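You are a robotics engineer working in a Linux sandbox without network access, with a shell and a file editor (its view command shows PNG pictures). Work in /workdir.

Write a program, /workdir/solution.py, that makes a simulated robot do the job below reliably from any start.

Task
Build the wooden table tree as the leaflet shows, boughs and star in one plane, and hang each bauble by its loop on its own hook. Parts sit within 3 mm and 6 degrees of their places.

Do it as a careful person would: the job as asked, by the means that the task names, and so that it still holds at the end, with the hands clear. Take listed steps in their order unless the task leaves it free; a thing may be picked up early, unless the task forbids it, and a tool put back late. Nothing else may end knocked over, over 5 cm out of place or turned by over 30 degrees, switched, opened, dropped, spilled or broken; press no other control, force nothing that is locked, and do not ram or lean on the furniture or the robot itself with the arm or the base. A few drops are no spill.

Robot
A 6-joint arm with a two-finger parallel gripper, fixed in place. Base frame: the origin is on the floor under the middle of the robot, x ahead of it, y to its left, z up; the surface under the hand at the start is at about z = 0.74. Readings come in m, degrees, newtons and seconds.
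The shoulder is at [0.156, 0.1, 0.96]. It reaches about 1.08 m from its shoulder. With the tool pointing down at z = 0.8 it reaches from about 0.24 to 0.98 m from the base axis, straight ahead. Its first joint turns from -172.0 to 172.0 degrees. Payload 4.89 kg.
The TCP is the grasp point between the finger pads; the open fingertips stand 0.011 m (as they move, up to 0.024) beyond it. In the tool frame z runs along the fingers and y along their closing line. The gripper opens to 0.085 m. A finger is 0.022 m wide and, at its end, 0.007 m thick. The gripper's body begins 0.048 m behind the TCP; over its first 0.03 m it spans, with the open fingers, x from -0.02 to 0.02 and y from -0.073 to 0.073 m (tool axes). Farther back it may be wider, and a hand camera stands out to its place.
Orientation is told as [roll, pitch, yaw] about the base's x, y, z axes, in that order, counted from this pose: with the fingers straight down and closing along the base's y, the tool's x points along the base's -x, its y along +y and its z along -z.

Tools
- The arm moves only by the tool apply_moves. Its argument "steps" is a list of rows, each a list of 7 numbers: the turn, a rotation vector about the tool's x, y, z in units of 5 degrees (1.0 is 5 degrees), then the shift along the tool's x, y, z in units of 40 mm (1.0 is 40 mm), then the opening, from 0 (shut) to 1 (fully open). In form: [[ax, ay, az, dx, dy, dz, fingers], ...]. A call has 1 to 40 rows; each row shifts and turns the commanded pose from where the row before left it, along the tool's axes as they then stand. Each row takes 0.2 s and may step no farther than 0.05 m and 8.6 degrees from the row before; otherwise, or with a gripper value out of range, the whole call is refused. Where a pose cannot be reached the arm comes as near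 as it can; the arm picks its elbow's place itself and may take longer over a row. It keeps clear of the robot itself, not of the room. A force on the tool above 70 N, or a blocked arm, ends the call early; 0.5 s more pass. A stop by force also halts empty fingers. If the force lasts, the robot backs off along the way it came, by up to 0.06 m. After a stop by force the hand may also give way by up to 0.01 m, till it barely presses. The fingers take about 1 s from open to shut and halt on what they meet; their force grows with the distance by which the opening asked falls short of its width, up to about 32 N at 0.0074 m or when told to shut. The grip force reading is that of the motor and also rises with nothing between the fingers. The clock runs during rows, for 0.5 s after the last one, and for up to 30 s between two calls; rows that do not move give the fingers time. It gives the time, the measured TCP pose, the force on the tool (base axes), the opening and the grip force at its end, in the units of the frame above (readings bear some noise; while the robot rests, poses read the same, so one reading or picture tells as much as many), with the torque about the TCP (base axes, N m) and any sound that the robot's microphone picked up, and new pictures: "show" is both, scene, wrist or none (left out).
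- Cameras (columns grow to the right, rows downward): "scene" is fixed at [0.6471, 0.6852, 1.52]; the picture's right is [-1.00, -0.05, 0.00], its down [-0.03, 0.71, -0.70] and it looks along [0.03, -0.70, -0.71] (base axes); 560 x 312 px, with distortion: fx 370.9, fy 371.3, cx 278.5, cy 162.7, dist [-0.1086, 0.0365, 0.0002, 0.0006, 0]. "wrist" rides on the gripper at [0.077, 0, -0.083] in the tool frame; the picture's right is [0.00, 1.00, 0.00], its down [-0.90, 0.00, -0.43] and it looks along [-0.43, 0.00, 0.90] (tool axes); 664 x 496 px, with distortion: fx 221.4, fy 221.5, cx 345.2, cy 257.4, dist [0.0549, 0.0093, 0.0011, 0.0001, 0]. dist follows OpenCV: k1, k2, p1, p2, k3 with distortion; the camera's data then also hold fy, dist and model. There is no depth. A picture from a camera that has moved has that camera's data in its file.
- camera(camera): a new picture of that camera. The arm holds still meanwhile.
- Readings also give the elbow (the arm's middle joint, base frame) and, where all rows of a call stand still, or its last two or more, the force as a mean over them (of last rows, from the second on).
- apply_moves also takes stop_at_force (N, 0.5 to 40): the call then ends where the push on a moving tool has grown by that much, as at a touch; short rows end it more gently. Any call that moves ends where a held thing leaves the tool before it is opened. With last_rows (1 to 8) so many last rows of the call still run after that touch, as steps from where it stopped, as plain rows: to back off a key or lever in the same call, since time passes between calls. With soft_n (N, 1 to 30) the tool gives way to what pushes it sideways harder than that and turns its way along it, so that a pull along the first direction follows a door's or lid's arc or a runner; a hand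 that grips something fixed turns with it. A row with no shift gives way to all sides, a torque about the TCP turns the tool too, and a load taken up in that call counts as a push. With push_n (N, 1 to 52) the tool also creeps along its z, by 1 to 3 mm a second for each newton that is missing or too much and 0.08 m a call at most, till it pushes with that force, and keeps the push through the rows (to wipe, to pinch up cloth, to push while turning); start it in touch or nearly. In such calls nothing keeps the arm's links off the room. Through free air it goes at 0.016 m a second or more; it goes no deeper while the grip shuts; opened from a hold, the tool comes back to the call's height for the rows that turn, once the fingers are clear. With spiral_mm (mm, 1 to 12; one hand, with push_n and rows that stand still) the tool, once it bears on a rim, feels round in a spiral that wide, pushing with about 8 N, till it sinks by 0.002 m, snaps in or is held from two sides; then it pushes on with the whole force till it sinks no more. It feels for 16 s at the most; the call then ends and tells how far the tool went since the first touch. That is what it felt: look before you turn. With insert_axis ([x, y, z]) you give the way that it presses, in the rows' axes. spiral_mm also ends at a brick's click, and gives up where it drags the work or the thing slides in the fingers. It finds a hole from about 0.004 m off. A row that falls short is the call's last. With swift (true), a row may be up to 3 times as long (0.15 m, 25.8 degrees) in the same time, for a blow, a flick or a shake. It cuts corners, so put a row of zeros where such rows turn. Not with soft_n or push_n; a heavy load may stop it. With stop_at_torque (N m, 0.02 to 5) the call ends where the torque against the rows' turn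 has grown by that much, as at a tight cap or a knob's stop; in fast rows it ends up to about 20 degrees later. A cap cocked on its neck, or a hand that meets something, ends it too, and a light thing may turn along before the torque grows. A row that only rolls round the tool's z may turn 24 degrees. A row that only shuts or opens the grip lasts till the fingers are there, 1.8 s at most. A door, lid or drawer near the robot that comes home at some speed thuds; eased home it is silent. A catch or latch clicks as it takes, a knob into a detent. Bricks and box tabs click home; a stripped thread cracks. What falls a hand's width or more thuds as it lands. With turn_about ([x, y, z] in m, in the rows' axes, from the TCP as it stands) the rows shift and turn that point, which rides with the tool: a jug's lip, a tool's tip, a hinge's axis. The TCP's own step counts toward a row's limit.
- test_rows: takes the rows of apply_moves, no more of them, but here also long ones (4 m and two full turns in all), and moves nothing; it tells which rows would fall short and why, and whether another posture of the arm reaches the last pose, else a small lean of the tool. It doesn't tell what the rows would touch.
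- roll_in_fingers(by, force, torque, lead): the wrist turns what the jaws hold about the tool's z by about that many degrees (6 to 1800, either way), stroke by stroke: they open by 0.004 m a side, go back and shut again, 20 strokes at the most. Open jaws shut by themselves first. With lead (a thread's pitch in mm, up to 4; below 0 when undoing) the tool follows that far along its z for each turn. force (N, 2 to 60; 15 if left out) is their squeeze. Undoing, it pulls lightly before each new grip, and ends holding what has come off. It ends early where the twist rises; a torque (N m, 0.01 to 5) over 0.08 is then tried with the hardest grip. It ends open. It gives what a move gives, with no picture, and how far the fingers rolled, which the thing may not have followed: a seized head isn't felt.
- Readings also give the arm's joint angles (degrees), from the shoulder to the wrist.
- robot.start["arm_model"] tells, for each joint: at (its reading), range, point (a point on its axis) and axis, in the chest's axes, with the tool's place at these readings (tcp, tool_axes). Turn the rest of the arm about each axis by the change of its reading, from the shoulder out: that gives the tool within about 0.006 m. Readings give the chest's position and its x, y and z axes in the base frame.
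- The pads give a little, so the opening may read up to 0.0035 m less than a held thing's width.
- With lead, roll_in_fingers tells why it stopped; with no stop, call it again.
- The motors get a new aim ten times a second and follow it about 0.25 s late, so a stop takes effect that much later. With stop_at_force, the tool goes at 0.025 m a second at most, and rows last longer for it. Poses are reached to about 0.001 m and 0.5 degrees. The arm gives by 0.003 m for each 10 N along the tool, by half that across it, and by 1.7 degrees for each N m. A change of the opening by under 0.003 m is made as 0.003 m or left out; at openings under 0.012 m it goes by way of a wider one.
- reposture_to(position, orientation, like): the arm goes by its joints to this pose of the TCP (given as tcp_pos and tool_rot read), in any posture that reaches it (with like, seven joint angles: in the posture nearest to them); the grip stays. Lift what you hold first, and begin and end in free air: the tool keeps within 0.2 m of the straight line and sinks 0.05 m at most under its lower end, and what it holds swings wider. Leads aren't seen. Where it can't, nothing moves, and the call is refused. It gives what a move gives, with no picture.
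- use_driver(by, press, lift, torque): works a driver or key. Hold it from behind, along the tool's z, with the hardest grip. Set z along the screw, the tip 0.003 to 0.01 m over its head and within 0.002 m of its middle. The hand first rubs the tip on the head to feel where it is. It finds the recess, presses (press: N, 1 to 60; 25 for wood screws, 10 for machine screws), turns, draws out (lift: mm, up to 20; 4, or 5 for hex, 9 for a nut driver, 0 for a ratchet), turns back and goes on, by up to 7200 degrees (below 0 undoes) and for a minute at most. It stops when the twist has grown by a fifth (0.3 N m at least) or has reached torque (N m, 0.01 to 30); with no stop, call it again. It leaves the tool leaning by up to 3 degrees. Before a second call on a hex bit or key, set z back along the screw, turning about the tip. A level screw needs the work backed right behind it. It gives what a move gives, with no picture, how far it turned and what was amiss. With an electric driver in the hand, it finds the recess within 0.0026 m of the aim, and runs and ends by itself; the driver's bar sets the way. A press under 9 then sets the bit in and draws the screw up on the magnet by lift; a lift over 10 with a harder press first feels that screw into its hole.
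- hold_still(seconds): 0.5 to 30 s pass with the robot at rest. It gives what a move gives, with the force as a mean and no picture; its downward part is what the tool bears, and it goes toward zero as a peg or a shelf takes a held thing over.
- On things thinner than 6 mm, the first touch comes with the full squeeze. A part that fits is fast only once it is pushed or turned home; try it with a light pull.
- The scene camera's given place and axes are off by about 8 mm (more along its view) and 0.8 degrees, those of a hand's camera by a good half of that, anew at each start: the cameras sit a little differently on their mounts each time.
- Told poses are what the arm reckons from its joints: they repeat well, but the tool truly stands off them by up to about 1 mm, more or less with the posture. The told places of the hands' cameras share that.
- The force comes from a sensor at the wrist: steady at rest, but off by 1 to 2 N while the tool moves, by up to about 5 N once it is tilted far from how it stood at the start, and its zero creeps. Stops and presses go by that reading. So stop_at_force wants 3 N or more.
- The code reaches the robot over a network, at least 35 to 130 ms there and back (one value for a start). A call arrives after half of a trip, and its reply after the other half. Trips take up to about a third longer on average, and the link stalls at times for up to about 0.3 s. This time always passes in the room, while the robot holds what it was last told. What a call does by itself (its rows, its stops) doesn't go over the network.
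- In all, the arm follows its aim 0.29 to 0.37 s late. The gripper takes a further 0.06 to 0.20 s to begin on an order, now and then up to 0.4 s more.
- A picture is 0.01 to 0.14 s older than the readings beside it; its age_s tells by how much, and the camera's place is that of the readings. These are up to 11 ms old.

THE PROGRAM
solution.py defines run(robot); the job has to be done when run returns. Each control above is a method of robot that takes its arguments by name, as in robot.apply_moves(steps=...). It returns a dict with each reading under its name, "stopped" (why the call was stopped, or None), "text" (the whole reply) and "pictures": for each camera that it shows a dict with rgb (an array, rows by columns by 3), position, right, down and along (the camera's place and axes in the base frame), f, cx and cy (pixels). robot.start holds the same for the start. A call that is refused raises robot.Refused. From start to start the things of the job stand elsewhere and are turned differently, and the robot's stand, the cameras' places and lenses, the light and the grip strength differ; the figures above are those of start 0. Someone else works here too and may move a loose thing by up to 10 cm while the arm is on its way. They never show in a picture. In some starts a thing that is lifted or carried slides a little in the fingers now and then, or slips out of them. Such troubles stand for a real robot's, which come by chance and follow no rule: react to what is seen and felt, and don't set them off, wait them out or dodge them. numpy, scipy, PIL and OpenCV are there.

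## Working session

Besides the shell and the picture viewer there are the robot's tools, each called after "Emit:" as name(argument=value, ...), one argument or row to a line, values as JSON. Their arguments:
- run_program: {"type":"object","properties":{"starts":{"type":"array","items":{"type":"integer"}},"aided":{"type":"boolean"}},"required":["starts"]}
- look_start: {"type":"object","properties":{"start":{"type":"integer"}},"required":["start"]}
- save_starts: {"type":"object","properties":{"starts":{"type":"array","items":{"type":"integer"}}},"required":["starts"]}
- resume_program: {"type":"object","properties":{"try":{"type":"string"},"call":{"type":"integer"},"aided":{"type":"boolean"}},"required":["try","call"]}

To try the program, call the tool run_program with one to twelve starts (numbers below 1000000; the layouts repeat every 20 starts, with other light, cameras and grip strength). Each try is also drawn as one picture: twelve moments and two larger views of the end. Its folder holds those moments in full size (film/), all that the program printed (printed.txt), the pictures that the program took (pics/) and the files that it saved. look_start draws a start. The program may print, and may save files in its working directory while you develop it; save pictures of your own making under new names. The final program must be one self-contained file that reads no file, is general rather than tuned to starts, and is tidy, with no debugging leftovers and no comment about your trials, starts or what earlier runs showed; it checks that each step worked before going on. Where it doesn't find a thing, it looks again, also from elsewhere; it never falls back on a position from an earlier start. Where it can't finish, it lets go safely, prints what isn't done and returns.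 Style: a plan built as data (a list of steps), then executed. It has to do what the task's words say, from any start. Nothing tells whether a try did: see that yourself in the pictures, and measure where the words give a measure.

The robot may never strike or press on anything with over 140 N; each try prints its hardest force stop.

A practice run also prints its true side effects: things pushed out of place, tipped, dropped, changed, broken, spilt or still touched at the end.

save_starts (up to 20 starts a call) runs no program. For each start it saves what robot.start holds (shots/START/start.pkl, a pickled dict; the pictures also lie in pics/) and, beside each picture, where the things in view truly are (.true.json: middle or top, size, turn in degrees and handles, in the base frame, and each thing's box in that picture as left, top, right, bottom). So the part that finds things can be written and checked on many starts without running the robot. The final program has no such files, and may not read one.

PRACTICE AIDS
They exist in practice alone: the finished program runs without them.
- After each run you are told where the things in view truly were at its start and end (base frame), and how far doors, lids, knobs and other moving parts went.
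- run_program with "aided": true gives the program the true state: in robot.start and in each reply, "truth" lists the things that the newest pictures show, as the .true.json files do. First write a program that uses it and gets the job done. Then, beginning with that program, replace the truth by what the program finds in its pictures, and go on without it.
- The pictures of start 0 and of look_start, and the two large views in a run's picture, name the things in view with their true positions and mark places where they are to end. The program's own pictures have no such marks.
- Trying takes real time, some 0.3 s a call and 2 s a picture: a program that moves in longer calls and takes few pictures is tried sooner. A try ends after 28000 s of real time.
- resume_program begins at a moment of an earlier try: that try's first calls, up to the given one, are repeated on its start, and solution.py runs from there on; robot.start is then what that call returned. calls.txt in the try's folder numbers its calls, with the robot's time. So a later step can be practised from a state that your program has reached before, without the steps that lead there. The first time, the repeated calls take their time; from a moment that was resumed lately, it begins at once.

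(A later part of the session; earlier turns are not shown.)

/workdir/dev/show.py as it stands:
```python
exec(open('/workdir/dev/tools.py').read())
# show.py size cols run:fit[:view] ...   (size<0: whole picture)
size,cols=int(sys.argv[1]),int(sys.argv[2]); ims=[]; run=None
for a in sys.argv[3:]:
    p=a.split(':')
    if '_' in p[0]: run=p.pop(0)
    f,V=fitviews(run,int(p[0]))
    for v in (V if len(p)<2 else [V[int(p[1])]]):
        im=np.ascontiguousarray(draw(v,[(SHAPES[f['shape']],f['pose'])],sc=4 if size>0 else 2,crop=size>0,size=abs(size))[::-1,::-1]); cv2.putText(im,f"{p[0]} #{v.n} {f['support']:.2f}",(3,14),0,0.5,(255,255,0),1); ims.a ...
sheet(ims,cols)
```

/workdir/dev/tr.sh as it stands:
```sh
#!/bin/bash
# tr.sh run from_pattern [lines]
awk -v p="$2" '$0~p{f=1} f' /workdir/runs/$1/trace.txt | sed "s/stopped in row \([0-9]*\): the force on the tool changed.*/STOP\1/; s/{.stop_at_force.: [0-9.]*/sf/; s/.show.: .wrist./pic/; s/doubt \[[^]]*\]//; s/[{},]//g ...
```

Emit:
run_program(
  starts=[48,49,50,51,52,54,56,57,59,43],
  aided=true,
)

```text
start 48: the program ran to its end; ended at 602 s after 191 calls; force stops 0; side effects: none; picture: runs/023_start48/film.png
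truly, at the start (base frame, m): round tree foot middle [0.647, -0.014, 0.758], turned -138.0 degrees; stepped tree trunk middle [0.945, -0.034, 0.878], turned -142.0 degrees; tree star middle [0.488, -0.224, 0.802], turned -145.0 degrees; long fir bough middle [0.859, 0.256, 0.757], turned -52.0 degrees; looped red bauble middle [0.411, -0.062, 0.785], turned -145.0 degrees; looped red bauble middle [0.362, -0.097, 0.785], turned -145.0 degrees; medium fir bough middle [0.83, 0.171, 0.757], turned -55.0 degrees; looped silver bauble middle [0.443, -0.108, 0.785], turned -145.0 degrees; looped silver bauble middle [0.394, -0.142, 0.785], turned -145.0 degrees; short fir bough middle [0.692, 0.141, 0.757], turned -58.0 degrees; looped blue bauble middle [0.475, -0.154, 0.785], turned -145.0 degrees; looped blue bauble middle [0.426, -0.188, 0.785], turned -145.0 degrees
truly, at the end (base frame, m): round tree foot middle [0.647, -0.014, 0.758], turned -138.0 degrees; stepped tree trunk middle [0.647, -0.015, 0.879], turned -48.0 degrees; tree star middle [0.647, -0.015, 1.026], turned -139.0 degrees; long fir bough middle [0.647, -0.015, 0.845], turned 42.0 degrees; looped red bauble middle [0.554, -0.098, 0.81], turned 42.0 degrees; looped red bauble middle [0.74, 0.069, 0.81], turned -138.0 degrees; medium fir bough middle [0.647, -0.015, 0.909], turned 42.0 degrees; looped silver bauble middle [0.579, -0.077, 0.875], turned -139.0 degrees; looped silver bauble middle [0.717, 0.047, 0.874], turned -137.0 degrees; short fir bough middle [0.647, -0.015, 0.973], turned 41.0 degrees; looped blue bauble middle [0.602, -0.055, 0.938], turned -140.0 degrees; looped blue bauble middle [0.693, 0.025, 0.938], turned 41.0 degrees; tree leaflet middle [0.746, -0.241, 0.873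], turned -128.0 degrees; dimpled bauble board middle [0.435, -0.149, 0.753], turned -145.0 degrees
Setback: the blue bauble 1's loop is off the line of its hook.
The tree is built and its baubles hang.

start 49: the program ran to its end; ended at 566 s after 178 calls; force stops 0; side effects: none; picture: runs/023_start49/film.png
truly, at the start (base frame, m): round tree foot middle [0.633, -0.118, 0.758], turned -68.0 degrees; stepped tree trunk middle [0.822, -0.04, 0.878], turned -130.0 degrees; tree star middle [0.54, -0.307, 0.802], turned -137.0 degrees; long fir bough middle [0.893, 0.156, 0.757], turned -38.0 degrees; looped red bauble middle [0.44, -0.158, 0.785], turned -137.0 degrees; looped red bauble middle [0.396, -0.199, 0.785], turned -137.0 degrees; medium fir bough middle [0.813, 0.114, 0.757], turned -29.0 degrees; looped silver bauble middle [0.478, -0.199, 0.785], turned -137.0 degrees; looped silver bauble middle [0.435, -0.24, 0.785], turned -137.0 degrees; short fir bough middle [0.581, 0.084, 0.757], turned 29.0 degrees; looped blue bauble middle [0.517, -0.239, 0.785], turned -137.0 degrees; looped blue bauble middle [0.473, -0.281, 0.785], turned -137.0 degrees; dimpled bauble board middle [0.476, -0.24, 0.753], turned -137.0 degrees; tree leaflet middle [0.796, -0.29, 0.873], turned -135.0 degrees
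truly, at the end (base frame, m): round tree foot middle [0.633, -0.118, 0.758], turned -68.0 degrees; stepped tree trunk middle [0.633, -0.118, 0.879], turned -68.0 degrees; tree star middle [0.633, -0.119, 1.026], turned -158.0 degrees; long fir bough middle [0.633, -0.118, 0.845], turned 22.0 degrees; looped red bauble middle [0.517, -0.165, 0.81], turned -158.0 degrees; looped red bauble middle [0.748, -0.072, 0.81], turned 25.0 degrees; medium fir bough middle [0.633, -0.118, 0.909], turned 22.0 degrees; looped silver bauble middle [0.547, -0.153, 0.874], turned -159.0 degrees; looped silver bauble middle [0.719, -0.084, 0.874], turned 19.0 degrees; short fir bough middle [0.633, -0.118, 0.973], turned 22.0 degrees; looped blue bauble middle [0.689, -0.096, 0.938], turned 21.0 degrees; looped blue bauble middle [0.576, -0.141, 0.938], turned -159.0 degrees; dimpled bauble board middle [0.476, -0.24, 0.753], turned -137.0 degrees; tree leaflet middle [0.796, -0.29, 0.873], turned -135.0 degrees; trunk holder block middle [0.822, -0.04, 0.755], turned -130.0 degrees
The tree is built and its baubles hang.

start 50: the program ran to its end; ended at 569 s after 181 calls; force stops 0; side effects: none; picture: runs/023_start50/film.png
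truly, at the start (base frame, m): round tree foot middle [0.553, -0.127, 0.758], turned -51.0 degrees; stepped tree trunk middle [0.899, -0.095, 0.878], turned -107.0 degrees; tree star middle [0.453, -0.309, 0.802], turned -135.0 degrees; long fir bough middle [0.965, 0.091, 0.757], turned -46.0 degrees; looped red bauble middle [0.348, -0.163, 0.785], turned -135.0 degrees; looped red bauble middle [0.306, -0.206, 0.785], turned -135.0 degrees; medium fir bough middle [0.782, 0.116, 0.757], turned 164.0 degrees; looped silver bauble middle [0.388, -0.203, 0.785], turned -135.0 degrees; looped silver bauble middle [0.346, -0.245, 0.785], turned -135.0 degrees; short fir bough middle [0.715, 0.008, 0.757], turned -36.0 degrees; looped blue bauble middle [0.428, -0.242, 0.785], turned -135.0 degrees; looped blue bauble middle [0.385, -0.285, 0.785], turned -135.0 degrees; capless gold bauble middle [0.878, 0.34, 0.782], turned -135.0 degrees
truly, at the end (base frame, m): round tree foot middle [0.553, -0.127, 0.758], turned -52.0 degrees; stepped tree trunk middle [0.554, -0.127, 0.879], turned -142.0 degrees; tree star middle [0.554, -0.127, 1.026], turned -140.0 degrees; long fir bough middle [0.554, -0.127, 0.845], turned 39.0 degrees; looped red bauble middle [0.458, -0.206, 0.81], turned -141.0 degrees; looped red bauble middle [0.649, -0.048, 0.81], turned 41.0 degrees; medium fir bough middle [0.554, -0.127, 0.909], turned -141.0 degrees; looped silver bauble middle [0.481, -0.185, 0.874], turned -140.0 degrees; looped silver bauble middle [0.626, -0.069, 0.874], turned 37.0 degrees; short fir bough middle [0.554, -0.127, 0.973], turned -142.0 degrees; looped blue bauble middle [0.601, -0.089, 0.938], turned 37.0 degrees; looped blue bauble middle [0.506, -0.165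, 0.938], turned -142.0 degrees; dimpled bauble board middle [0.388, -0.245, 0.753], turned -135.0 degrees; tree leaflet middle [0.737, -0.367, 0.873], turned -139.0 degrees
The tree is built and its baubles hang.

start 51: the program ran to its end; ended at 515 s after 177 calls; force stops 0; side effects: none; picture: runs/023_start51/film.png
truly, at the start (base frame, m): round tree foot middle [0.653, -0.21, 0.758], turned 177.0 degrees; stepped tree trunk middle [0.888, -0.113, 0.878], turned -172.0 degrees; tree star middle [0.526, -0.384, 0.802], turned -137.0 degrees; long fir bough middle [0.942, 0.04, 0.757], turned -55.0 degrees; looped red bauble middle [0.427, -0.234, 0.785], turned -137.0 degrees; looped red bauble middle [0.384, -0.275, 0.785], turned -137.0 degrees; medium fir bough middle [0.761, 0.075, 0.757], turned -45.0 degrees; looped silver bauble middle [0.466, -0.275, 0.785], turned -137.0 degrees; looped silver bauble middle [0.422, -0.316, 0.785], turned -137.0 degrees; short fir bough middle [0.696, 0.013, 0.757], turned 168.0 degrees; looped blue bauble middle [0.504, -0.316, 0.785], turned -137.0 degrees; looped blue bauble middle [0.46, -0.357, 0.785], turned -137.0 degrees; dimpled bauble board middle [0.463, -0.317, 0.753], turned -137.0 degrees; tree leaflet middle [0.774, -0.431, 0.873], turned -136.0 degrees
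truly, at the end (base frame, m): round tree foot middle [0.653, -0.211, 0.758], turned 176.0 degrees; stepped tree trunk middle [0.653, -0.211, 0.879], turned 176.0 degrees; tree star middle [0.654, -0.211, 1.026], turned 86.0 degrees; long fir bough middle [0.654, -0.211, 0.845], turned -94.0 degrees; looped red bauble middle [0.663, -0.087, 0.81], turned 85.0 degrees; looped red bauble middle [0.645, -0.336, 0.81], turned -94.0 degrees; medium fir bough middle [0.654, -0.211, 0.909], turned -94.0 degrees; looped silver bauble middle [0.661, -0.118, 0.874], turned 86.0 degrees; looped silver bauble middle [0.646, -0.304, 0.874], turned -94.0 degrees; short fir bough middle [0.654, -0.211, 0.973], turned 85.0 degrees; looped blue bauble middle [0.659, -0.151, 0.938], turned 84.0 degrees; looped blue bauble middle [0.649, -0.272, 0.938], turned -96.0 degrees; dimpled bauble board middle [0.464, -0.317, 0.753], turned -137.0 degrees; tree leaflet middle [0.774, -0.431, 0.873], turned -136.0 degrees
The tree is built and its baubles hang.

start 52: the program ran to its end; ended at 501 s after 175 calls; force stops 0; side effects: none; picture: runs/023_start52/film.png
truly, at the start (base frame, m): round tree foot middle [0.652, -0.094, 0.758], turned -167.0 degrees; stepped tree trunk middle [0.952, -0.072, 0.878], turned -163.0 degrees; tree star middle [0.582, -0.316, 0.802], turned -119.0 degrees; long fir bough middle [0.898, 0.167, 0.757], turned -30.0 degrees; looped red bauble middle [0.442, -0.204, 0.785], turned -119.0 degrees; looped red bauble middle [0.413, -0.256, 0.785], turned -119.0 degrees; medium fir bough middle [0.863, 0.092, 0.757], turned -45.0 degrees; looped silver bauble middle [0.491, -0.231, 0.785], turned -119.0 degrees; looped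 silver bauble middle [0.461, -0.284, 0.785], turned -119.0 degrees; short fir bough middle [0.722, 0.078, 0.757], turned -37.0 degrees; looped blue bauble middle [0.54, -0.259, 0.785], turned -119.0 degrees; looped blue bauble middle [0.51, -0.311, 0.785], turned -119.0 degrees; dimpled bauble board middle [0.501, -0.272, 0.753], turned -119.0 degrees; tree leaflet middle [0.799, -0.362, 0.873], turned -131.0 degrees
truly, at the end (base frame, m): round tree foot middle [0.652, -0.094, 0.758], turned -167.0 degrees; stepped tree trunk middle [0.652, -0.094, 0.879], turned -168.0 degrees; tree star middle [0.653, -0.094, 1.026], turned -78.0 degrees; long fir bough middle [0.653, -0.094, 0.845], turned -78.0 degrees; looped red bauble middle [0.626, 0.028, 0.81], turned 101.0 degrees; looped red bauble middle [0.679, -0.217, 0.81], turned 102.0 degrees; medium fir bough middle [0.653, -0.094, 0.909], turned -78.0 degrees; looped silver bauble middle [0.634, -0.003, 0.875], turned 103.0 degrees; looped silver bauble middle [0.672, -0.184, 0.874], turned 100.0 degrees; short fir bough middle [0.652, -0.094, 0.973], turned -78.0 degrees; looped blue bauble middle [0.64, -0.035, 0.938], turned 100.0 degrees; looped blue bauble middle [0.665, -0.153, 0.938], turned 99.0 degrees; dimpled bauble board middle [0.501, -0.272, 0.753], turned -119.0 degrees; tree leaflet middle [0.799, -0.362, 0.873], turned -131.0 degrees
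The tree is built and its baubles hang.

start 54: the program ran to its end; ended at 610 s after 196 calls; force stops 0; side effects: none; picture: runs/023_start54/film.png
truly, at the start (base frame, m): round tree foot middle [0.586, -0.226, 0.758], turned -111.0 degrees; stepped tree trunk middle [0.835, -0.095, 0.878], turned -132.0 degrees; tree star middle [0.428, -0.386, 0.802], turned -134.0 degrees; long fir bough middle [0.842, 0.131, 0.757], turned -34.0 degrees; looped red bauble middle [0.322, -0.241, 0.785], turned -134.0 degrees; looped red bauble middle [0.28, -0.284, 0.785], turned -134.0 degrees; medium fir bough middle [0.717, 0.094, 0.757], turned 115.0 degrees; looped silver bauble middle [0.362, -0.281, 0.785], turned -134.0 degrees; looped silver bauble middle [0.32, -0.324, 0.785], turned -134.0 degrees; short fir bough middle [0.655, -0.083, 0.757], turned -43.0 degrees; looped blue bauble middle [0.402, -0.32, 0.785], turned -134.0 degrees; looped blue bauble middle [0.36, -0.363, 0.785], turned -134.0 degrees; trunk holder block middle [0.835, -0.095, 0.755], turned -132.0 degrees
truly, at the end (base frame, m): round tree foot middle [0.586, -0.226, 0.758], turned -111.0 degrees; stepped tree trunk middle [0.586, -0.227, 0.879], turned -111.0 degrees; tree star middle [0.586, -0.227, 1.026], turned -111.0 degrees; long fir bough middle [0.586, -0.226, 0.845], turned -111.0 degrees; looped red bauble middle [0.541, -0.343, 0.81], turned -112.0 degrees; looped red bauble middle [0.631, -0.11, 0.81], turned -110.0 degrees; medium fir bough middle [0.586, -0.227, 0.909], turned 69.0 degrees; looped silver bauble middle [0.62, -0.14, 0.874], turned 69.0 degrees; looped silver bauble middle [0.553, -0.314, 0.874], turned 68.0 degrees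; short fir bough middle [0.586, -0.227, 0.973], turned -111.0 degrees; looped blue bauble middle [0.608, -0.17, 0.938], turned 68.0 degrees; looped blue bauble middle [0.564, -0.283, 0.938], turned 66.0 degrees; dimpled bauble board middle [0.362, -0.322, 0.753], turned -134.0 degrees; tree leaflet middle [0.761, -0.397, 0.873], turned -135.0 degrees
Setback: stopped in row 6: the held thing left the tool; the commanded pose is now the measured one.
Setback: the long bough is not where it was.
The tree is built and its baubles hang.

start 56: the program ran to its end; ended at 522 s after 174 calls; force stops 0; side effects: none; picture: runs/023_start56/film.png
truly, at the start (base frame, m): round tree foot middle [0.657, -0.023, 0.758], turned 145.0 degrees; stepped tree trunk middle [0.876, 0.04, 0.878], turned -141.0 degrees; tree star middle [0.548, -0.283, 0.802], turned -157.0 degrees; long fir bough middle [0.999, 0.208, 0.757], turned 137.0 degrees; looped red bauble middle [0.505, -0.109, 0.785], turned -157.0 degrees; looped red bauble middle [0.45, -0.133, 0.785], turned -157.0 degrees; medium fir bough middle [0.875, 0.204, 0.757], turned -43.0 degrees; looped silver bauble middle [0.527, -0.16, 0.785], turned -157.0 degrees; looped silver bauble middle [0.472, -0.184, 0.785], turned -157.0 degrees; short fir bough middle [0.726, 0.144, 0.757], turned -39.0 degrees; looped blue bauble middle [0.55, -0.212, 0.785], turned -157.0 degrees; looped blue bauble middle [0.495, -0.235, 0.785], turned -157.0 degrees; dimpled bauble board middle [0.511, -0.199, 0.753], turned -157.0 degrees; tree leaflet middle [0.832, -0.255, 0.873], turned -135.0 degrees
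truly, at the end (base frame, m): round tree foot middle [0.657, -0.023, 0.758], turned 145.0 degrees; stepped tree trunk middle [0.657, -0.023, 0.879], turned 145.0 degrees; tree star middle [0.657, -0.023, 1.026], turned -125.0 degrees; long fir bough middle [0.657, -0.023, 0.845], turned -124.0 degrees; looped red bauble middle [0.587, -0.127, 0.81], turned -123.0 degrees; looped red bauble middle [0.728, 0.08, 0.81], turned 64.0 degrees; medium fir bough middle [0.657, -0.023, 0.909], turned 56.0 degrees; looped silver bauble middle [0.605, -0.099, 0.874], turned -127.0 degrees; looped silver bauble middle [0.71, 0.054, 0.874], turned 55.0 degrees; short fir bough middle [0.657, -0.023, 0.973], turned 56.0 degrees; looped blue bauble middle [0.623, -0.073, 0.938], turned -125.0 degrees; looped blue bauble middle [0.692, 0.028, 0.938], turned 56.0 degrees; dimpled bauble board middle [0.512, -0.199, 0.753], turned -157.0 degrees; tree leaflet middle [0.832, -0.255, 0.873], turned -135.0 degrees; trunk holder block middle [0.876, 0.04, 0.755], turned -141.0 degrees
The tree is built and its baubles hang.

start 57: the program ran to its end; ended at 553 s after 178 calls; force stops 0; side effects: none; picture: runs/023_start57/film.png
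truly, at the start (base frame, m): round tree foot middle [0.629, -0.006, 0.758], turned -78.0 degrees; stepped tree trunk middle [0.777, 0.176, 0.878], turned -87.0 degrees; tree star middle [0.723, -0.198, 0.802], turned -73.0 degrees; long fir bough middle [0.67, 0.347, 0.757], turned -11.0 degrees; looped red bauble middle [0.545, -0.222, 0.785], turned -73.0 degrees; looped red bauble middle [0.563, -0.279, 0.785], turned -73.0 degrees; medium fir bough middle [0.606, 0.253, 0.757], turned 5.0 degrees; looped silver bauble middle [0.599, -0.205, 0.785], turned -73.0 degrees; looped silver bauble middle [0.616, -0.263, 0.785], turned -73.0 degrees; short fir bough middle [0.576, 0.179, 0.757], turned 178.0 degrees; looped blue bauble middle [0.652, -0.189, 0.785], turned -73.0 degrees; looped blue bauble middle [0.67, -0.246, 0.785], turned -73.0 degrees; trunk holder block middle [0.777, 0.176, 0.755], turned -87.0 degrees
truly, at the end (base frame, m): round tree foot middle [0.629, -0.006, 0.758], turned -78.0 degrees; stepped tree trunk middle [0.629, -0.006, 0.879], turned -78.0 degrees; tree star middle [0.626, 0.006, 1.028], turned 102.0 degrees; long fir bough middle [0.629, -0.006, 0.845], turned -78.0 degrees; looped red bauble middle [0.603, 0.116, 0.81], turned -78.0 degrees; looped red bauble middle [0.655, -0.128, 0.81], turned 100.0 degrees; medium fir bough middle [0.629, -0.006, 0.909], turned -78.0 degrees; looped silver bauble middle [0.649, -0.097, 0.874], turned 101.0 degrees; looped silver bauble middle [0.61, 0.085, 0.874], turned -77.0 degrees; short fir bough middle [0.629, -0.006, 0.973], turned 102.0 degrees; looped blue bauble middle [0.616, 0.053, 0.938], turned 99.0 degrees; looped blue bauble middle [0.642, -0.066, 0.938], turned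 -80.0 degrees; dimpled bauble board middle [0.635, -0.226, 0.753], turned -73.0 degrees; tree leaflet middle [0.941, -0.111, 0.873], turned -88.0 degrees; trunk holder block middle [0.777, 0.176, 0.755], turned -87.0 degrees
The tree is built and its baubles hang.

start 59: the program ran to its end; ended at 409 s after 194 calls; force stops 0; side effects: none; picture: runs/023_start59/film.png
truly, at the start (base frame, m): round tree foot middle [0.541, -0.544, 0.758], turned 24.0 degrees; stepped tree trunk middle [0.747, -0.42, 0.878], turned -125.0 degrees; tree star middle [0.428, -0.724, 0.802], turned -134.0 degrees; long fir bough middle [0.869, -0.279, 0.757], turned -60.0 degrees; looped red bauble middle [0.322, -0.579, 0.785], turned -134.0 degrees; looped red bauble middle [0.28, -0.622, 0.785], turned -134.0 degrees; medium fir bough middle [0.769, -0.325, 0.757], turned -42.0 degrees; looped silver bauble middle [0.362, -0.618, 0.785], turned -134.0 degrees; looped silver bauble middle [0.321, -0.661, 0.785], turned -134.0 degrees; short fir bough middle [0.584, -0.323, 0.757], turned 172.0 degrees; looped blue bauble middle [0.403, -0.657, 0.785], turned -134.0 degrees; looped blue bauble middle [0.361, -0.7, 0.785], turned -134.0 degrees; dimpled bauble board middle [0.362, -0.66, 0.753], turned -134.0 degrees
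truly, at the end (base frame, m): round tree foot middle [0.54, -0.536, 0.758], turned 23.0 degrees; stepped tree trunk middle [0.54, -0.536, 0.879], turned -157.0 degrees; tree star middle [0.428, -0.724, 0.802], turned -134.0 degrees; long fir bough middle [0.869, -0.279, 0.757], turned -60.0 degrees; looped red bauble middle [0.322, -0.579, 0.785], turned -134.0 degrees; looped red bauble middle [0.28, -0.622, 0.785], turned -134.0 degrees; medium fir bough middle [0.769, -0.325, 0.757], turned -42.0 degrees; looped silver bauble middle [0.362, -0.618, 0.785], turned -134.0 degrees; looped silver bauble middle [0.321, -0.661, 0.785], turned -134.0 degrees; short fir bough middle [0.584, -0.323, 0.757], turned 172.0 degrees; looped blue bauble middle [0.403, -0.657, 0.785], turned -134.0 degrees; looped blue bauble middle [0.361, -0.7, 0.785], turned -134.0 degrees; dimpled bauble board middle [0.362, -0.66, 0.753], turned -134.0 degrees; trunk holder block middle [0.747, -0.42, 0.755], turned -125.0 degrees; tree leaflet middle [0.67, -0.738, 0.873], turned -136.0 degrees
Not done: trunk, long bough, medium bough, short bough, star, red bauble 1, red bauble 2, silver bauble 1, silver bauble 2, blue bauble 1, blue bauble 2

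start 43: the program ran to its end; ended at 624 s after 195 calls; force stops 0; side effects: none; picture: runs/023_start43/film.png
truly, at the start (base frame, m): round tree foot middle [0.73, -0.077, 0.758], turned 106.0 degrees; stepped tree trunk middle [0.938, 0.016, 0.878], turned -138.0 degrees; tree star middle [0.569, -0.226, 0.802], turned -121.0 degrees; long fir bough middle [0.993, 0.191, 0.757], turned 107.0 degrees; looped red bauble middle [0.432, -0.11, 0.785], turned -121.0 degrees; looped red bauble middle [0.402, -0.162, 0.785], turned -121.0 degrees; medium fir bough middle [0.807, 0.197, 0.757], turned -50.0 degrees; looped silver bauble middle [0.48, -0.139, 0.785], turned -121.0 degrees; looped silver bauble middle [0.45, -0.19, 0.785], turned -121.0 degrees; short fir bough middle [0.627, 0.098, 0.757], turned 60.0 degrees; looped blue bauble middle [0.529, -0.167, 0.785], turned -121.0 degrees; looped blue bauble middle [0.498, -0.219, 0.785], turned -121.0 degrees; dimpled bauble board middle [0.49, -0.179, 0.753], turned -121.0 degrees; tree leaflet middle [0.869, -0.274, 0.873], turned -135.0 degrees
truly, at the end (base frame, m): round tree foot middle [0.729, -0.077, 0.758], turned 106.0 degrees; stepped tree trunk middle [0.729, -0.077, 0.879], turned -164.0 degrees; tree star middle [0.729, -0.077, 1.026], turned -165.0 degrees; long fir bough middle [0.73, -0.077, 0.845], turned -164.0 degrees; looped red bauble middle [0.61, -0.112, 0.81], turned -165.0 degrees; looped red bauble middle [0.849, -0.042, 0.81], turned 20.0 degrees; medium fir bough middle [0.729, -0.077, 0.909], turned 16.0 degrees; looped silver bauble middle [0.64, -0.103, 0.875], turned -167.0 degrees; looped silver bauble middle [0.818, -0.051, 0.874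], turned 18.0 degrees; short fir bough middle [0.729, -0.077, 0.973], turned 15.0 degrees; looped blue bauble middle [0.671, -0.093, 0.938], turned -165.0 degrees; trunk holder block middle [0.938, 0.016, 0.755], turned -138.0 degrees; tree leaflet middle [0.869, -0.274, 0.873], turned -135.0 degrees; pen pot middle [1.19, 0.009, 0.789], turned -135.0 degrees; stemmed pine cone middle [1.076, 0.284, 0.778], turned -135.0 degrees; capless gold bauble middle [1.036, 0.324, 0.782], turned -135.0 degrees
The tree is built and its baubles hang.
```

```bash
cd /workdir; bash dev/tr.sh 023_start57 "take star" 48; echo ------; bash dev/tr.sh 023_start59 "seat trunk" 75
```

```text
== take star after #85
 way seat star cost 0.12 lean 25 grip [-0. 0. 56.] att [0. 0. 0.] 0.0s
 #86 t=270.2 37r pic [ 680.6 -210.7 872.1] F[-0.6 -0.5 0.0] gap 0.0338 
 #87 t=271.7 4r pic [ 723. -198.8 872. ] F[-0.9 -0.1 0.1] gap 0.0338 
 fit44 STAR v2 sup 0.81 moved [-1. -0.11 0.25] [-0.12 -0.47 0.17] -> [ 722.85 -197.14 766.25] yaw -72.62 up [-0.03 0.49]
 #88 t=275.5 15r sf pic [ 723.4 -196.9 822.4] F[-0.3 -0.8 0.6] gap 0.0338 
 fit45 STAR v1 sup 0.88 moved [ 0.91 -0.32 0.59] [ 0.07 -0.21 0.13] -> [ 722.81 -198.1 766.85] yaw -72.50 up [-0.16 0.67]
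 fit46 STAR v3 sup 0.86 moved [ 0.66 -0.21 0.64] [ 0.08 -0.05 -0.17] -> [ 722.85 -197.82 766.89] yaw -72.80 up [-0.12 0.51]
 #89 t=277.3 2r [ 723.3 -196.9 822.5] F[-0.6 -0.3 0.0] gap 0.0141 
 #90 t=279.4 6r [ 722.6 -196.8 872.9] F[-0.9 -0.3 -0.2] gap 0.0141 
== seat star after #90
 way seat star cost 0.04 lean 26 grip [-0.21 0. 55.51] att [0. 0. 0.] 0.0s
 #91 t=286.2 30r pic [ 701.3 10.1 1098.9] F[-1.4 -0.4 -0.9] gap 0.0141 
 #92 t=288.0 5r pic [ 585. -14.8 1099.4] F[-0.1 0.0 -0.2] gap 0.0141 
 fit47 STAR v2 sup 0.67 moved [ 0.29 0.38 -0.08] [ 0.56 0.11 -0.2 ] -> [24.41 -0.38 49.95] yaw 0.22 up [-24.59 0.56]
 fit48 STAR v2 sup 0.85 moved [-0.22 0.21 -1.44] [ 0.38 -1.28 -0.54] -> [14.04 -0.21 54.46] yaw 0.57 up [-18.09 0.37]
 load [-11. 0.21 0.32] [ 0.34 7.12 -0.56]
 fit49 TRUNK v2 sup 0.71 moved [ 0.56 -0.11 -0.02] [-0.03 -0.14 0.05] -> [628.36 -5.18 747.53] yaw 102.22 up [ 0.08 -0.06]
 way seat star cost 0.04 lean 18 grip [ 3.87 0.19 56.11] att [0. 0. 0.] 0.0s
 #93 t=290.3 3r [ 628.2 -1.3 1100.4] F[-0.8 -0.1 -0.2] gap 0.0141 
 #94 t=291.9 5r sf [ 628.2 -1.5 1077.7] F[-0.3 -0.7 0.1] gap 0.0141 
 #95 t=293.2 3r pic [ 628.2 -1.5 1077.8] F[-0.5 -0.1 0.3] gap 0.0141 
 fit50 STAR v1 sup 0.85 moved [-0.19 0.07 -0.14] [-0.07 -0.05 0.16] -> [13.9 -0.28 54.65] yaw 0.40 up [-18.14 0.3 ]
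 fit51 STAR v1 sup 0.87 moved [-0.45 0.08 -0.4 ] [-0.01 -0.13 0.21] -> [13.74 -0.29 54.98] yaw 0.35 up [-18.21 0.37]
 load [-0.19 0.07 -0.14] [-0.07 -0.05 0.16]
 #96 t=294.8 2r [ 628.2 -1.3 1072.4] F[-0.8 0.1 0.0] gap 0.0141 
 #97 t=297.2 9r sf [ 628.1 -1.5 1061.4] F[-0.4 -0.2 0.2] gap 0.0141 
 #98 t=298.5 3r sf [ 628.1 -1.4 1052.3] F[-0.7 0.0 -0.5] gap 0.0141 
 #99 t=300.8 8r sf [ 628.2 -1.3 1049. ] F[-0.3 0.5 0.9] gap 0.0141 STOP8
 #100 t=302.1 3r pic [ 628.2 -1.3 1049.1] F[-0.1 0.1 0.3] gap 0.0141 
 fit52 STAR v1 sup 0.88 moved [-0.21 -0.25 0.03] [ 0.29 -0.02 0.3 ] -> [13.69 -0.03 54.69] yaw 0.08 up [-18.16 0.59]
 fit53 STAR v1 sup 0.89 moved [ 1.44 -0.22 1.03] [ 0.06 -0.06 -0.22] -> [24.1 -0.04 50.69] yaw 0.67 up [-24.87 0.35]
 load [-0.21 -0.25 0.03] [ 0.29 -0.02 0.3 ]
== let_go star after #100
 #101 t=304.0 2r [ 628.2 -1.3 1049.1] F[-0.3 0.2 -0.6] gap 0.0346 
 #102 t=306.2 7r pic [ 623.5 17. 1105.8] F[-0.5 -0.2 -0.5] gap 0.0346 
 fit54 STAR v1 sup 0.71 moved [ 0.67 -0.03 -0.66] [-0.59 0.48 -0.35] -> [629.14 -4.99 992.24] yaw 102.50 up [-0.23 0.57]
 way hang red bauble 1 cost 0.20 lean 30 grip [-4.89 0. 18.03] att [ 0. 0. 180.] 0.3s
== take red bauble 1 after #102
 way hang red bauble 1 cost 0.20 lean 30 grip [-4.89 0. 18.03] att [ 0. 0. 180.] 0.3s
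 #103 t=311.5 19r pic [ 587.3 -203.6 843.3] F[-0.8 0.4 -0.3] gap 0.0426 
 #104 t=313.0 4r pic [ 544.4 -216.6 844.4] F[-0.7 0.1 -0.9] gap 0.0426 
 fit55 BAUBLE v2 sup 0.85 moved [ 1.05 -0.25 0.33] [-0.08 0.47 0.5 ] -> [ 545.37 -222.84 776.33] yaw -72.29 up [ 0.22 -0.42]
 #105 t=316.8 15r sf pic [ 542.8 -218.1 794.1] F[-1.0 -0.2 -0.3] gap 0.0426 
 fit56 BAUBLE v1 sup 0.67 moved [0.73 0.64 0.12] [-0.12 1.2 -0.29] -> [ 546.2 -223.34 776.44] yaw -72.59 up [ 0.7 -1.53]
 fit57 BAUBLE v3 sup 0.74 moved [-0.53 0.39 0.57] [ 0.73 -0.17 -0.46] -> [ 545.58 -222.21 776.9 ] yaw -72.75 up [-0.53 -0.48]
 #106 t=318.6 2r [ 543. -218.1 794.3] F[-1.3 -0.1 -0.2] gap 0.0277 
 #107 t=320.5 6r [ 542.8 -217.9 844.5] F[0.1 -0.4 -0.7] gap 0.0277 
------
 way seat trunk cost 0.00 lean 48 grip [ 0. -0. 115.] att [0. 0. 0.] 0.1s
== take trunk after #9
 way seat trunk cost 0.00 lean 48 grip [ 0. -0. 115.] att [0. 0. 0.] 0.1s
 #10 t=41.0 21r pic [ 739.9 -356.1 899.5] F[2.5 -2.3 0.3] gap 0.0365 
 #11 t=42.5 4r pic [ 712.7 -390.3 899.9] F[3.2 -1.4 0.2] gap 0.0365 
 fit0 TRUNK v2 sup 0.77 moved [-0.07 0.67 0. ] [-0.32 -0.01 3.31] -> [ 747.15 -418.24 745. ] yaw 54.96 up [-0.26 0.18]
 #12 t=46.8 16r sf pic [ 746.6 -418.3 859.8] F[3.3 -1.2 0.3] gap 0.0365 
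 fit1 TRUNK v1 sup 0.74 moved [-0.23 1.19 0. ] [-0.02 0.02 -0.28] -> [ 746.05 -417.75 744.99] yaw 54.68 up [-0.27 0.21]
 fit2 TRUNK v3 sup 0.75 moved [-0.01 -0.13 -0. ] [-0.1 -0.02 0.37] -> [ 747.25 -418.33 745. ] yaw 55.34 up [-0.35 0.22]
 #13 t=49.1 2r [ 746.6 -418.3 859.7] F[2.8 -1.6 0.3] gap 0.016 
 #14 t=51.0 6r [ 746.5 -418.4 910.1] F[3.8 -1.9 -0.5] gap 0.016 
== seat trunk after #14
 way seat trunk cost 0.00 lean 47 grip [ 0. -0.29 114.8 ] att [0. 0. 0.] 0.0s
 #15 t=55.1 15r pic [ 552.3 -515.4 940.8] F[0.8 -1.0 0.4] gap 0.016 
 #16 t=56.4 3r pic [ 516.2 -531.4 941.3] F[1.3 -1.1 0.2] gap 0.016 
 fit3 TRUNK v2 sup 0.89 moved [-0.06 -0.9 1.98] [-0.29 0.1 0.33] -> [82.07 -0.06 77.42] yaw 89.70 up [-41.69 0.1 ]
 fit4 TRUNK v2 sup 0.91 moved [-0.12 0.57 0.19] [-0.14 0.11 -0.01] -> [82.01 -0.12 77.17] yaw 89.92 up [-41.8 0.11]
 load [-0.06 -0.9 1.98] [-0.29 0.1 0.33]
 fit5 FOOT v2 sup 0.79 moved [-0.27 -1.1 0. ] [ 0. 0. 12.41] -> [ 543.17 -544.72 740. ] yaw 21.44 up [0. 0.]
 fit6 FOOT_HOLE v2 sup 1.00 moved [-0. 0.02 0. ] [0. 0. 2.19] -> [ 543.15 -544.7 740. ] yaw 23.63 up [0. 0.]
 way seat trunk cost 0.00 lean 47 grip [ -0.13 0.04 112.82] att [0. 0. 0.] 0.0s
 #17 t=58.6 2r [ 543.1 -545.1 918.7] F[0.9 -1.0 0.8] gap 0.016 
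 #18 t=60.2 5r sf [ 543.1 -544.5 896.9] F[0.6 -1.7 0.8] gap 0.016 
 #19 t=61.5 3r pic [ 543.1 -544.6 897. ] F[0.6 -1.5 1.0] gap 0.016 
 fit7 TRUNK v1 sup 0.95 moved [-0.01 -0.24 0.02] [ 0.24 0.05 -0.33] -> [81.89 -0.07 77.57] yaw 89.89 up [-41.86 0.15]
 load [-0.01 -0.24 0.02] [ 0.24 0.05 -0.33]
 #20 t=62.7 2r [ 543.3 -544.7 891.5] F[0.7 -1.0 1.8] gap 0.016 
 #21 t=65.2 9r sf [ 542.5 -543.8 881. ] F[0.3 -1.1 1.2] gap 0.016 
 #22 t=66.9 5r sf [ 543. -543.8 863. ] F[-0.3 -0.3 1.8] gap 0.016 
 #23 t=68.9 7r sf [ 542.3 -543.4 860.7] F[1.3 -2.1 1.8] gap 0.016 STOP7
 #24 t=70.2 3r pic [ 542.9 -544. 860.8] F[-0.2 1.1 0.9] gap 0.016 
 fit8 TRUNK v1 sup 0.96 moved [-0.14 1.38 0.42] [ 0.87 -0.06 -0.1 ] -> [82.53 -0.21 76.28] yaw 90.00 up [-42.45 0.1 ]
 load [-0.14 1.38 0.42] [ 0.87 -0.06 -0.1 ]
 #25 t=72.8 9r [ 542.3 -542.4 860.4] F[0.9 -1.2 5.3] gap 0.016 
 #26 t=74.5 6r sf [ 542.3 -542.5 860.4] F[1.4 -1.9 2.2] gap 0.016 STOP6
 #27 t=75.7 3r pic [ 542.3 -542.4 860.4] F[1.5 -2.6 1.6] gap 0.016 
 fit9 TRUNK v1 sup 0.88 moved [-0.55 1.17 0.06] [0.58 0.13 0.06] -> [83.27 -0.76 75.37] yaw 89.87 up [-42.84 0.22]
 fit10 TRUNK v1 sup 0.88 moved [-0.6 11.48 0.34] [5.53 0.16 0.03] -> [83.39 -0.79 75.21] yaw 89.88 up [-42.93 0.24]
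 load [-0.55 1.17 0.06] [0.58 0.13 0.06]
 #28 t=78.6 9r [ 542.1 -542.2 860.2] F[1.2 -1.3 5.6] gap 0.016 
 #29 t=80.4 5r sf [ 542.1 -542.3 860.3] F[1.7 -2.7 2.0] gap 0.016 STOP5
 #30 t=81.7 3r pic [ 542.1 -542.2 860.3] F[1.5 -2.9 1.5] gap 0.016 
 fit11 TRUNK v1 sup 0.93 moved [0.01 0.87 0.21] [0.5 0. 0.02] -> [83.69 -0.74 74.58] yaw 89.86 up [-43.17 0.22]
 load [0.01 0.87 0.21] [0.5 0. 0.02]
 #31 t=84.2 9r [ 541.9 -541.2 860. ] F[1.2 -1.4 4.8] gap 0.016 
 #32 t=85.9 5r sf [ 542. -541.4 859.8] F[1.2 -1.9 16.1] gap 0.016 
 #33 t=87.2 3r pic [ 542. -541.4 859.8] F[0.8 -1.4 15.8] gap 0.016 
 fit12 TRUNK v1 sup 0.96 moved [0.09 0.97 0.47] [ 0.81 0.03 -0.05] -> [83.97 -0.65 73.54] yaw 89.87 up [-43.7 0.25]
 load [0.09 0.97 0.47] [ 0.81 0.03 -0.05]
 #34 t=89.8 9r [ 541.1 -540.3 857.4] F[1.2 -3.2 15.0] gap 0.016 
 #35 t=91.2 4r sf [ 541.5 -540.6 854.6] F[0.3 -2.7 18.3] gap 0.016 
 #36 t=92.5 3r pic [ 541.5 -540.6 854.6] F[0.2 -2.6 18.3] gap 0.016 
 fit13 TRUNK v1 sup 0.67 moved [0.3 0.58 0.06] [-0.08 -0.16 -0.07] -> [84.3 -0.35 73.05] yaw 90.03 up [-43.65 0.09]
 fit14 TRUNK v1 sup 0.82 moved [ 0.29 4.53 -0.04] [ 1.85 -0.11 0.15] -> [83.65 -0.35 66.94] yaw 89.86 up [-46.32 0.14]
 load SLID [0.27 4.83 4.51] [ 4.25 -0.11 0.15]
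== let_go trunk after #36
 #37 t=95.2 2r [ 541.4 -540.6 854.7] F[0.9 -1.9 0.8] gap 0.036 
 #38 t=97.3 7r pic [ 522.9 -498.7 885.9] F[1.5 -1.7 0.9] gap 0.036 
 fit15 TRUNK v1 sup 0.84 moved [-0.03 0.59 0.23] [-1.34 0.06 0.07] -> [ 540.29 -538.18 747.75] yaw 23.69 up [ 1.03 -2.18]
 way seat trunk cost 0.00 lean 48 grip [ -0. 0. 115.] att [0. 0. 0.] 0.1s
== take trunk after #38
 way seat trunk cost 0.00 lean 48 grip [ -0. 0. 115.] att [0. 0. 0.] 0.1s
 #39 t=99.4 6r pic [ 566. -485.4 903.9] F[0.0 -1.6 1.0] gap 0.036 
 #40 t=100.9 4r pic [ 525.8 -503.1 905. ] F[0.9 -1.5 0.7] gap 0.036 
 fit16 TRUNK v2 sup 0.92 moved [ 1.28 -2.22 0.11] [-1.2 -0.44 18.88] -> [ 541.71 -540.31 747.75] yaw 22.56 up [ 0.33 -1.11]
 #41 t=105.3 16r sf pic [ 541.8 -543.6 863.2] F[0.5 -1.0 0.8] gap 0.036 
 fit17 TRUNK v1 sup 0.88 moved [-0.35 0.13 -0. ] [-0.34 0.13 0.76] -> [ 541.34 -540.33 747.75] yaw 23.32 up [ 0.31 -0.75]
 fit18 TRUNK v3 sup 0.92 moved [-0.18 -1.48 0.03] [-0.83 0.11 0.93] -> [ 542.11 -541.75 747.75] yaw 23.50 up [ 0.1 -0.31]
 #42 t=107.0 2r [ 541.9 -543.5 863.2] F[1.8 -1.2 1.2] gap 0.016 
== seat trunk after #42
 #43 t=108.6 5r sf [ 542.2 -543.4 863.1] F[1.3 -1.3 1.6] gap 0.016 STOP5
 #44 t=109.9 3r pic [ 542.2 -543.4 863.1] F[1.6 -1.3 1.5] gap 0.016 
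 fit19 TRUNK v1 sup 0.98 moved [0.2 0.75 0.51] [ 0.7 -0.06 -0.04] -> [83.74 0.2 78.76] yaw 90.07 up [-41.64 -0.06]
 load [0.2 0.75 0.51] [ 0.7 -0.06 -0.04]
 #45 t=112.5 9r [ 541.9 -541.6 862.8] F[0.7 -1.8 5.6] gap 0.016 
```

```bash
cd /workdir && python dev/show.py 420 3 023_start57:47 48:0 53 52 54
```

```text
(no output)
```

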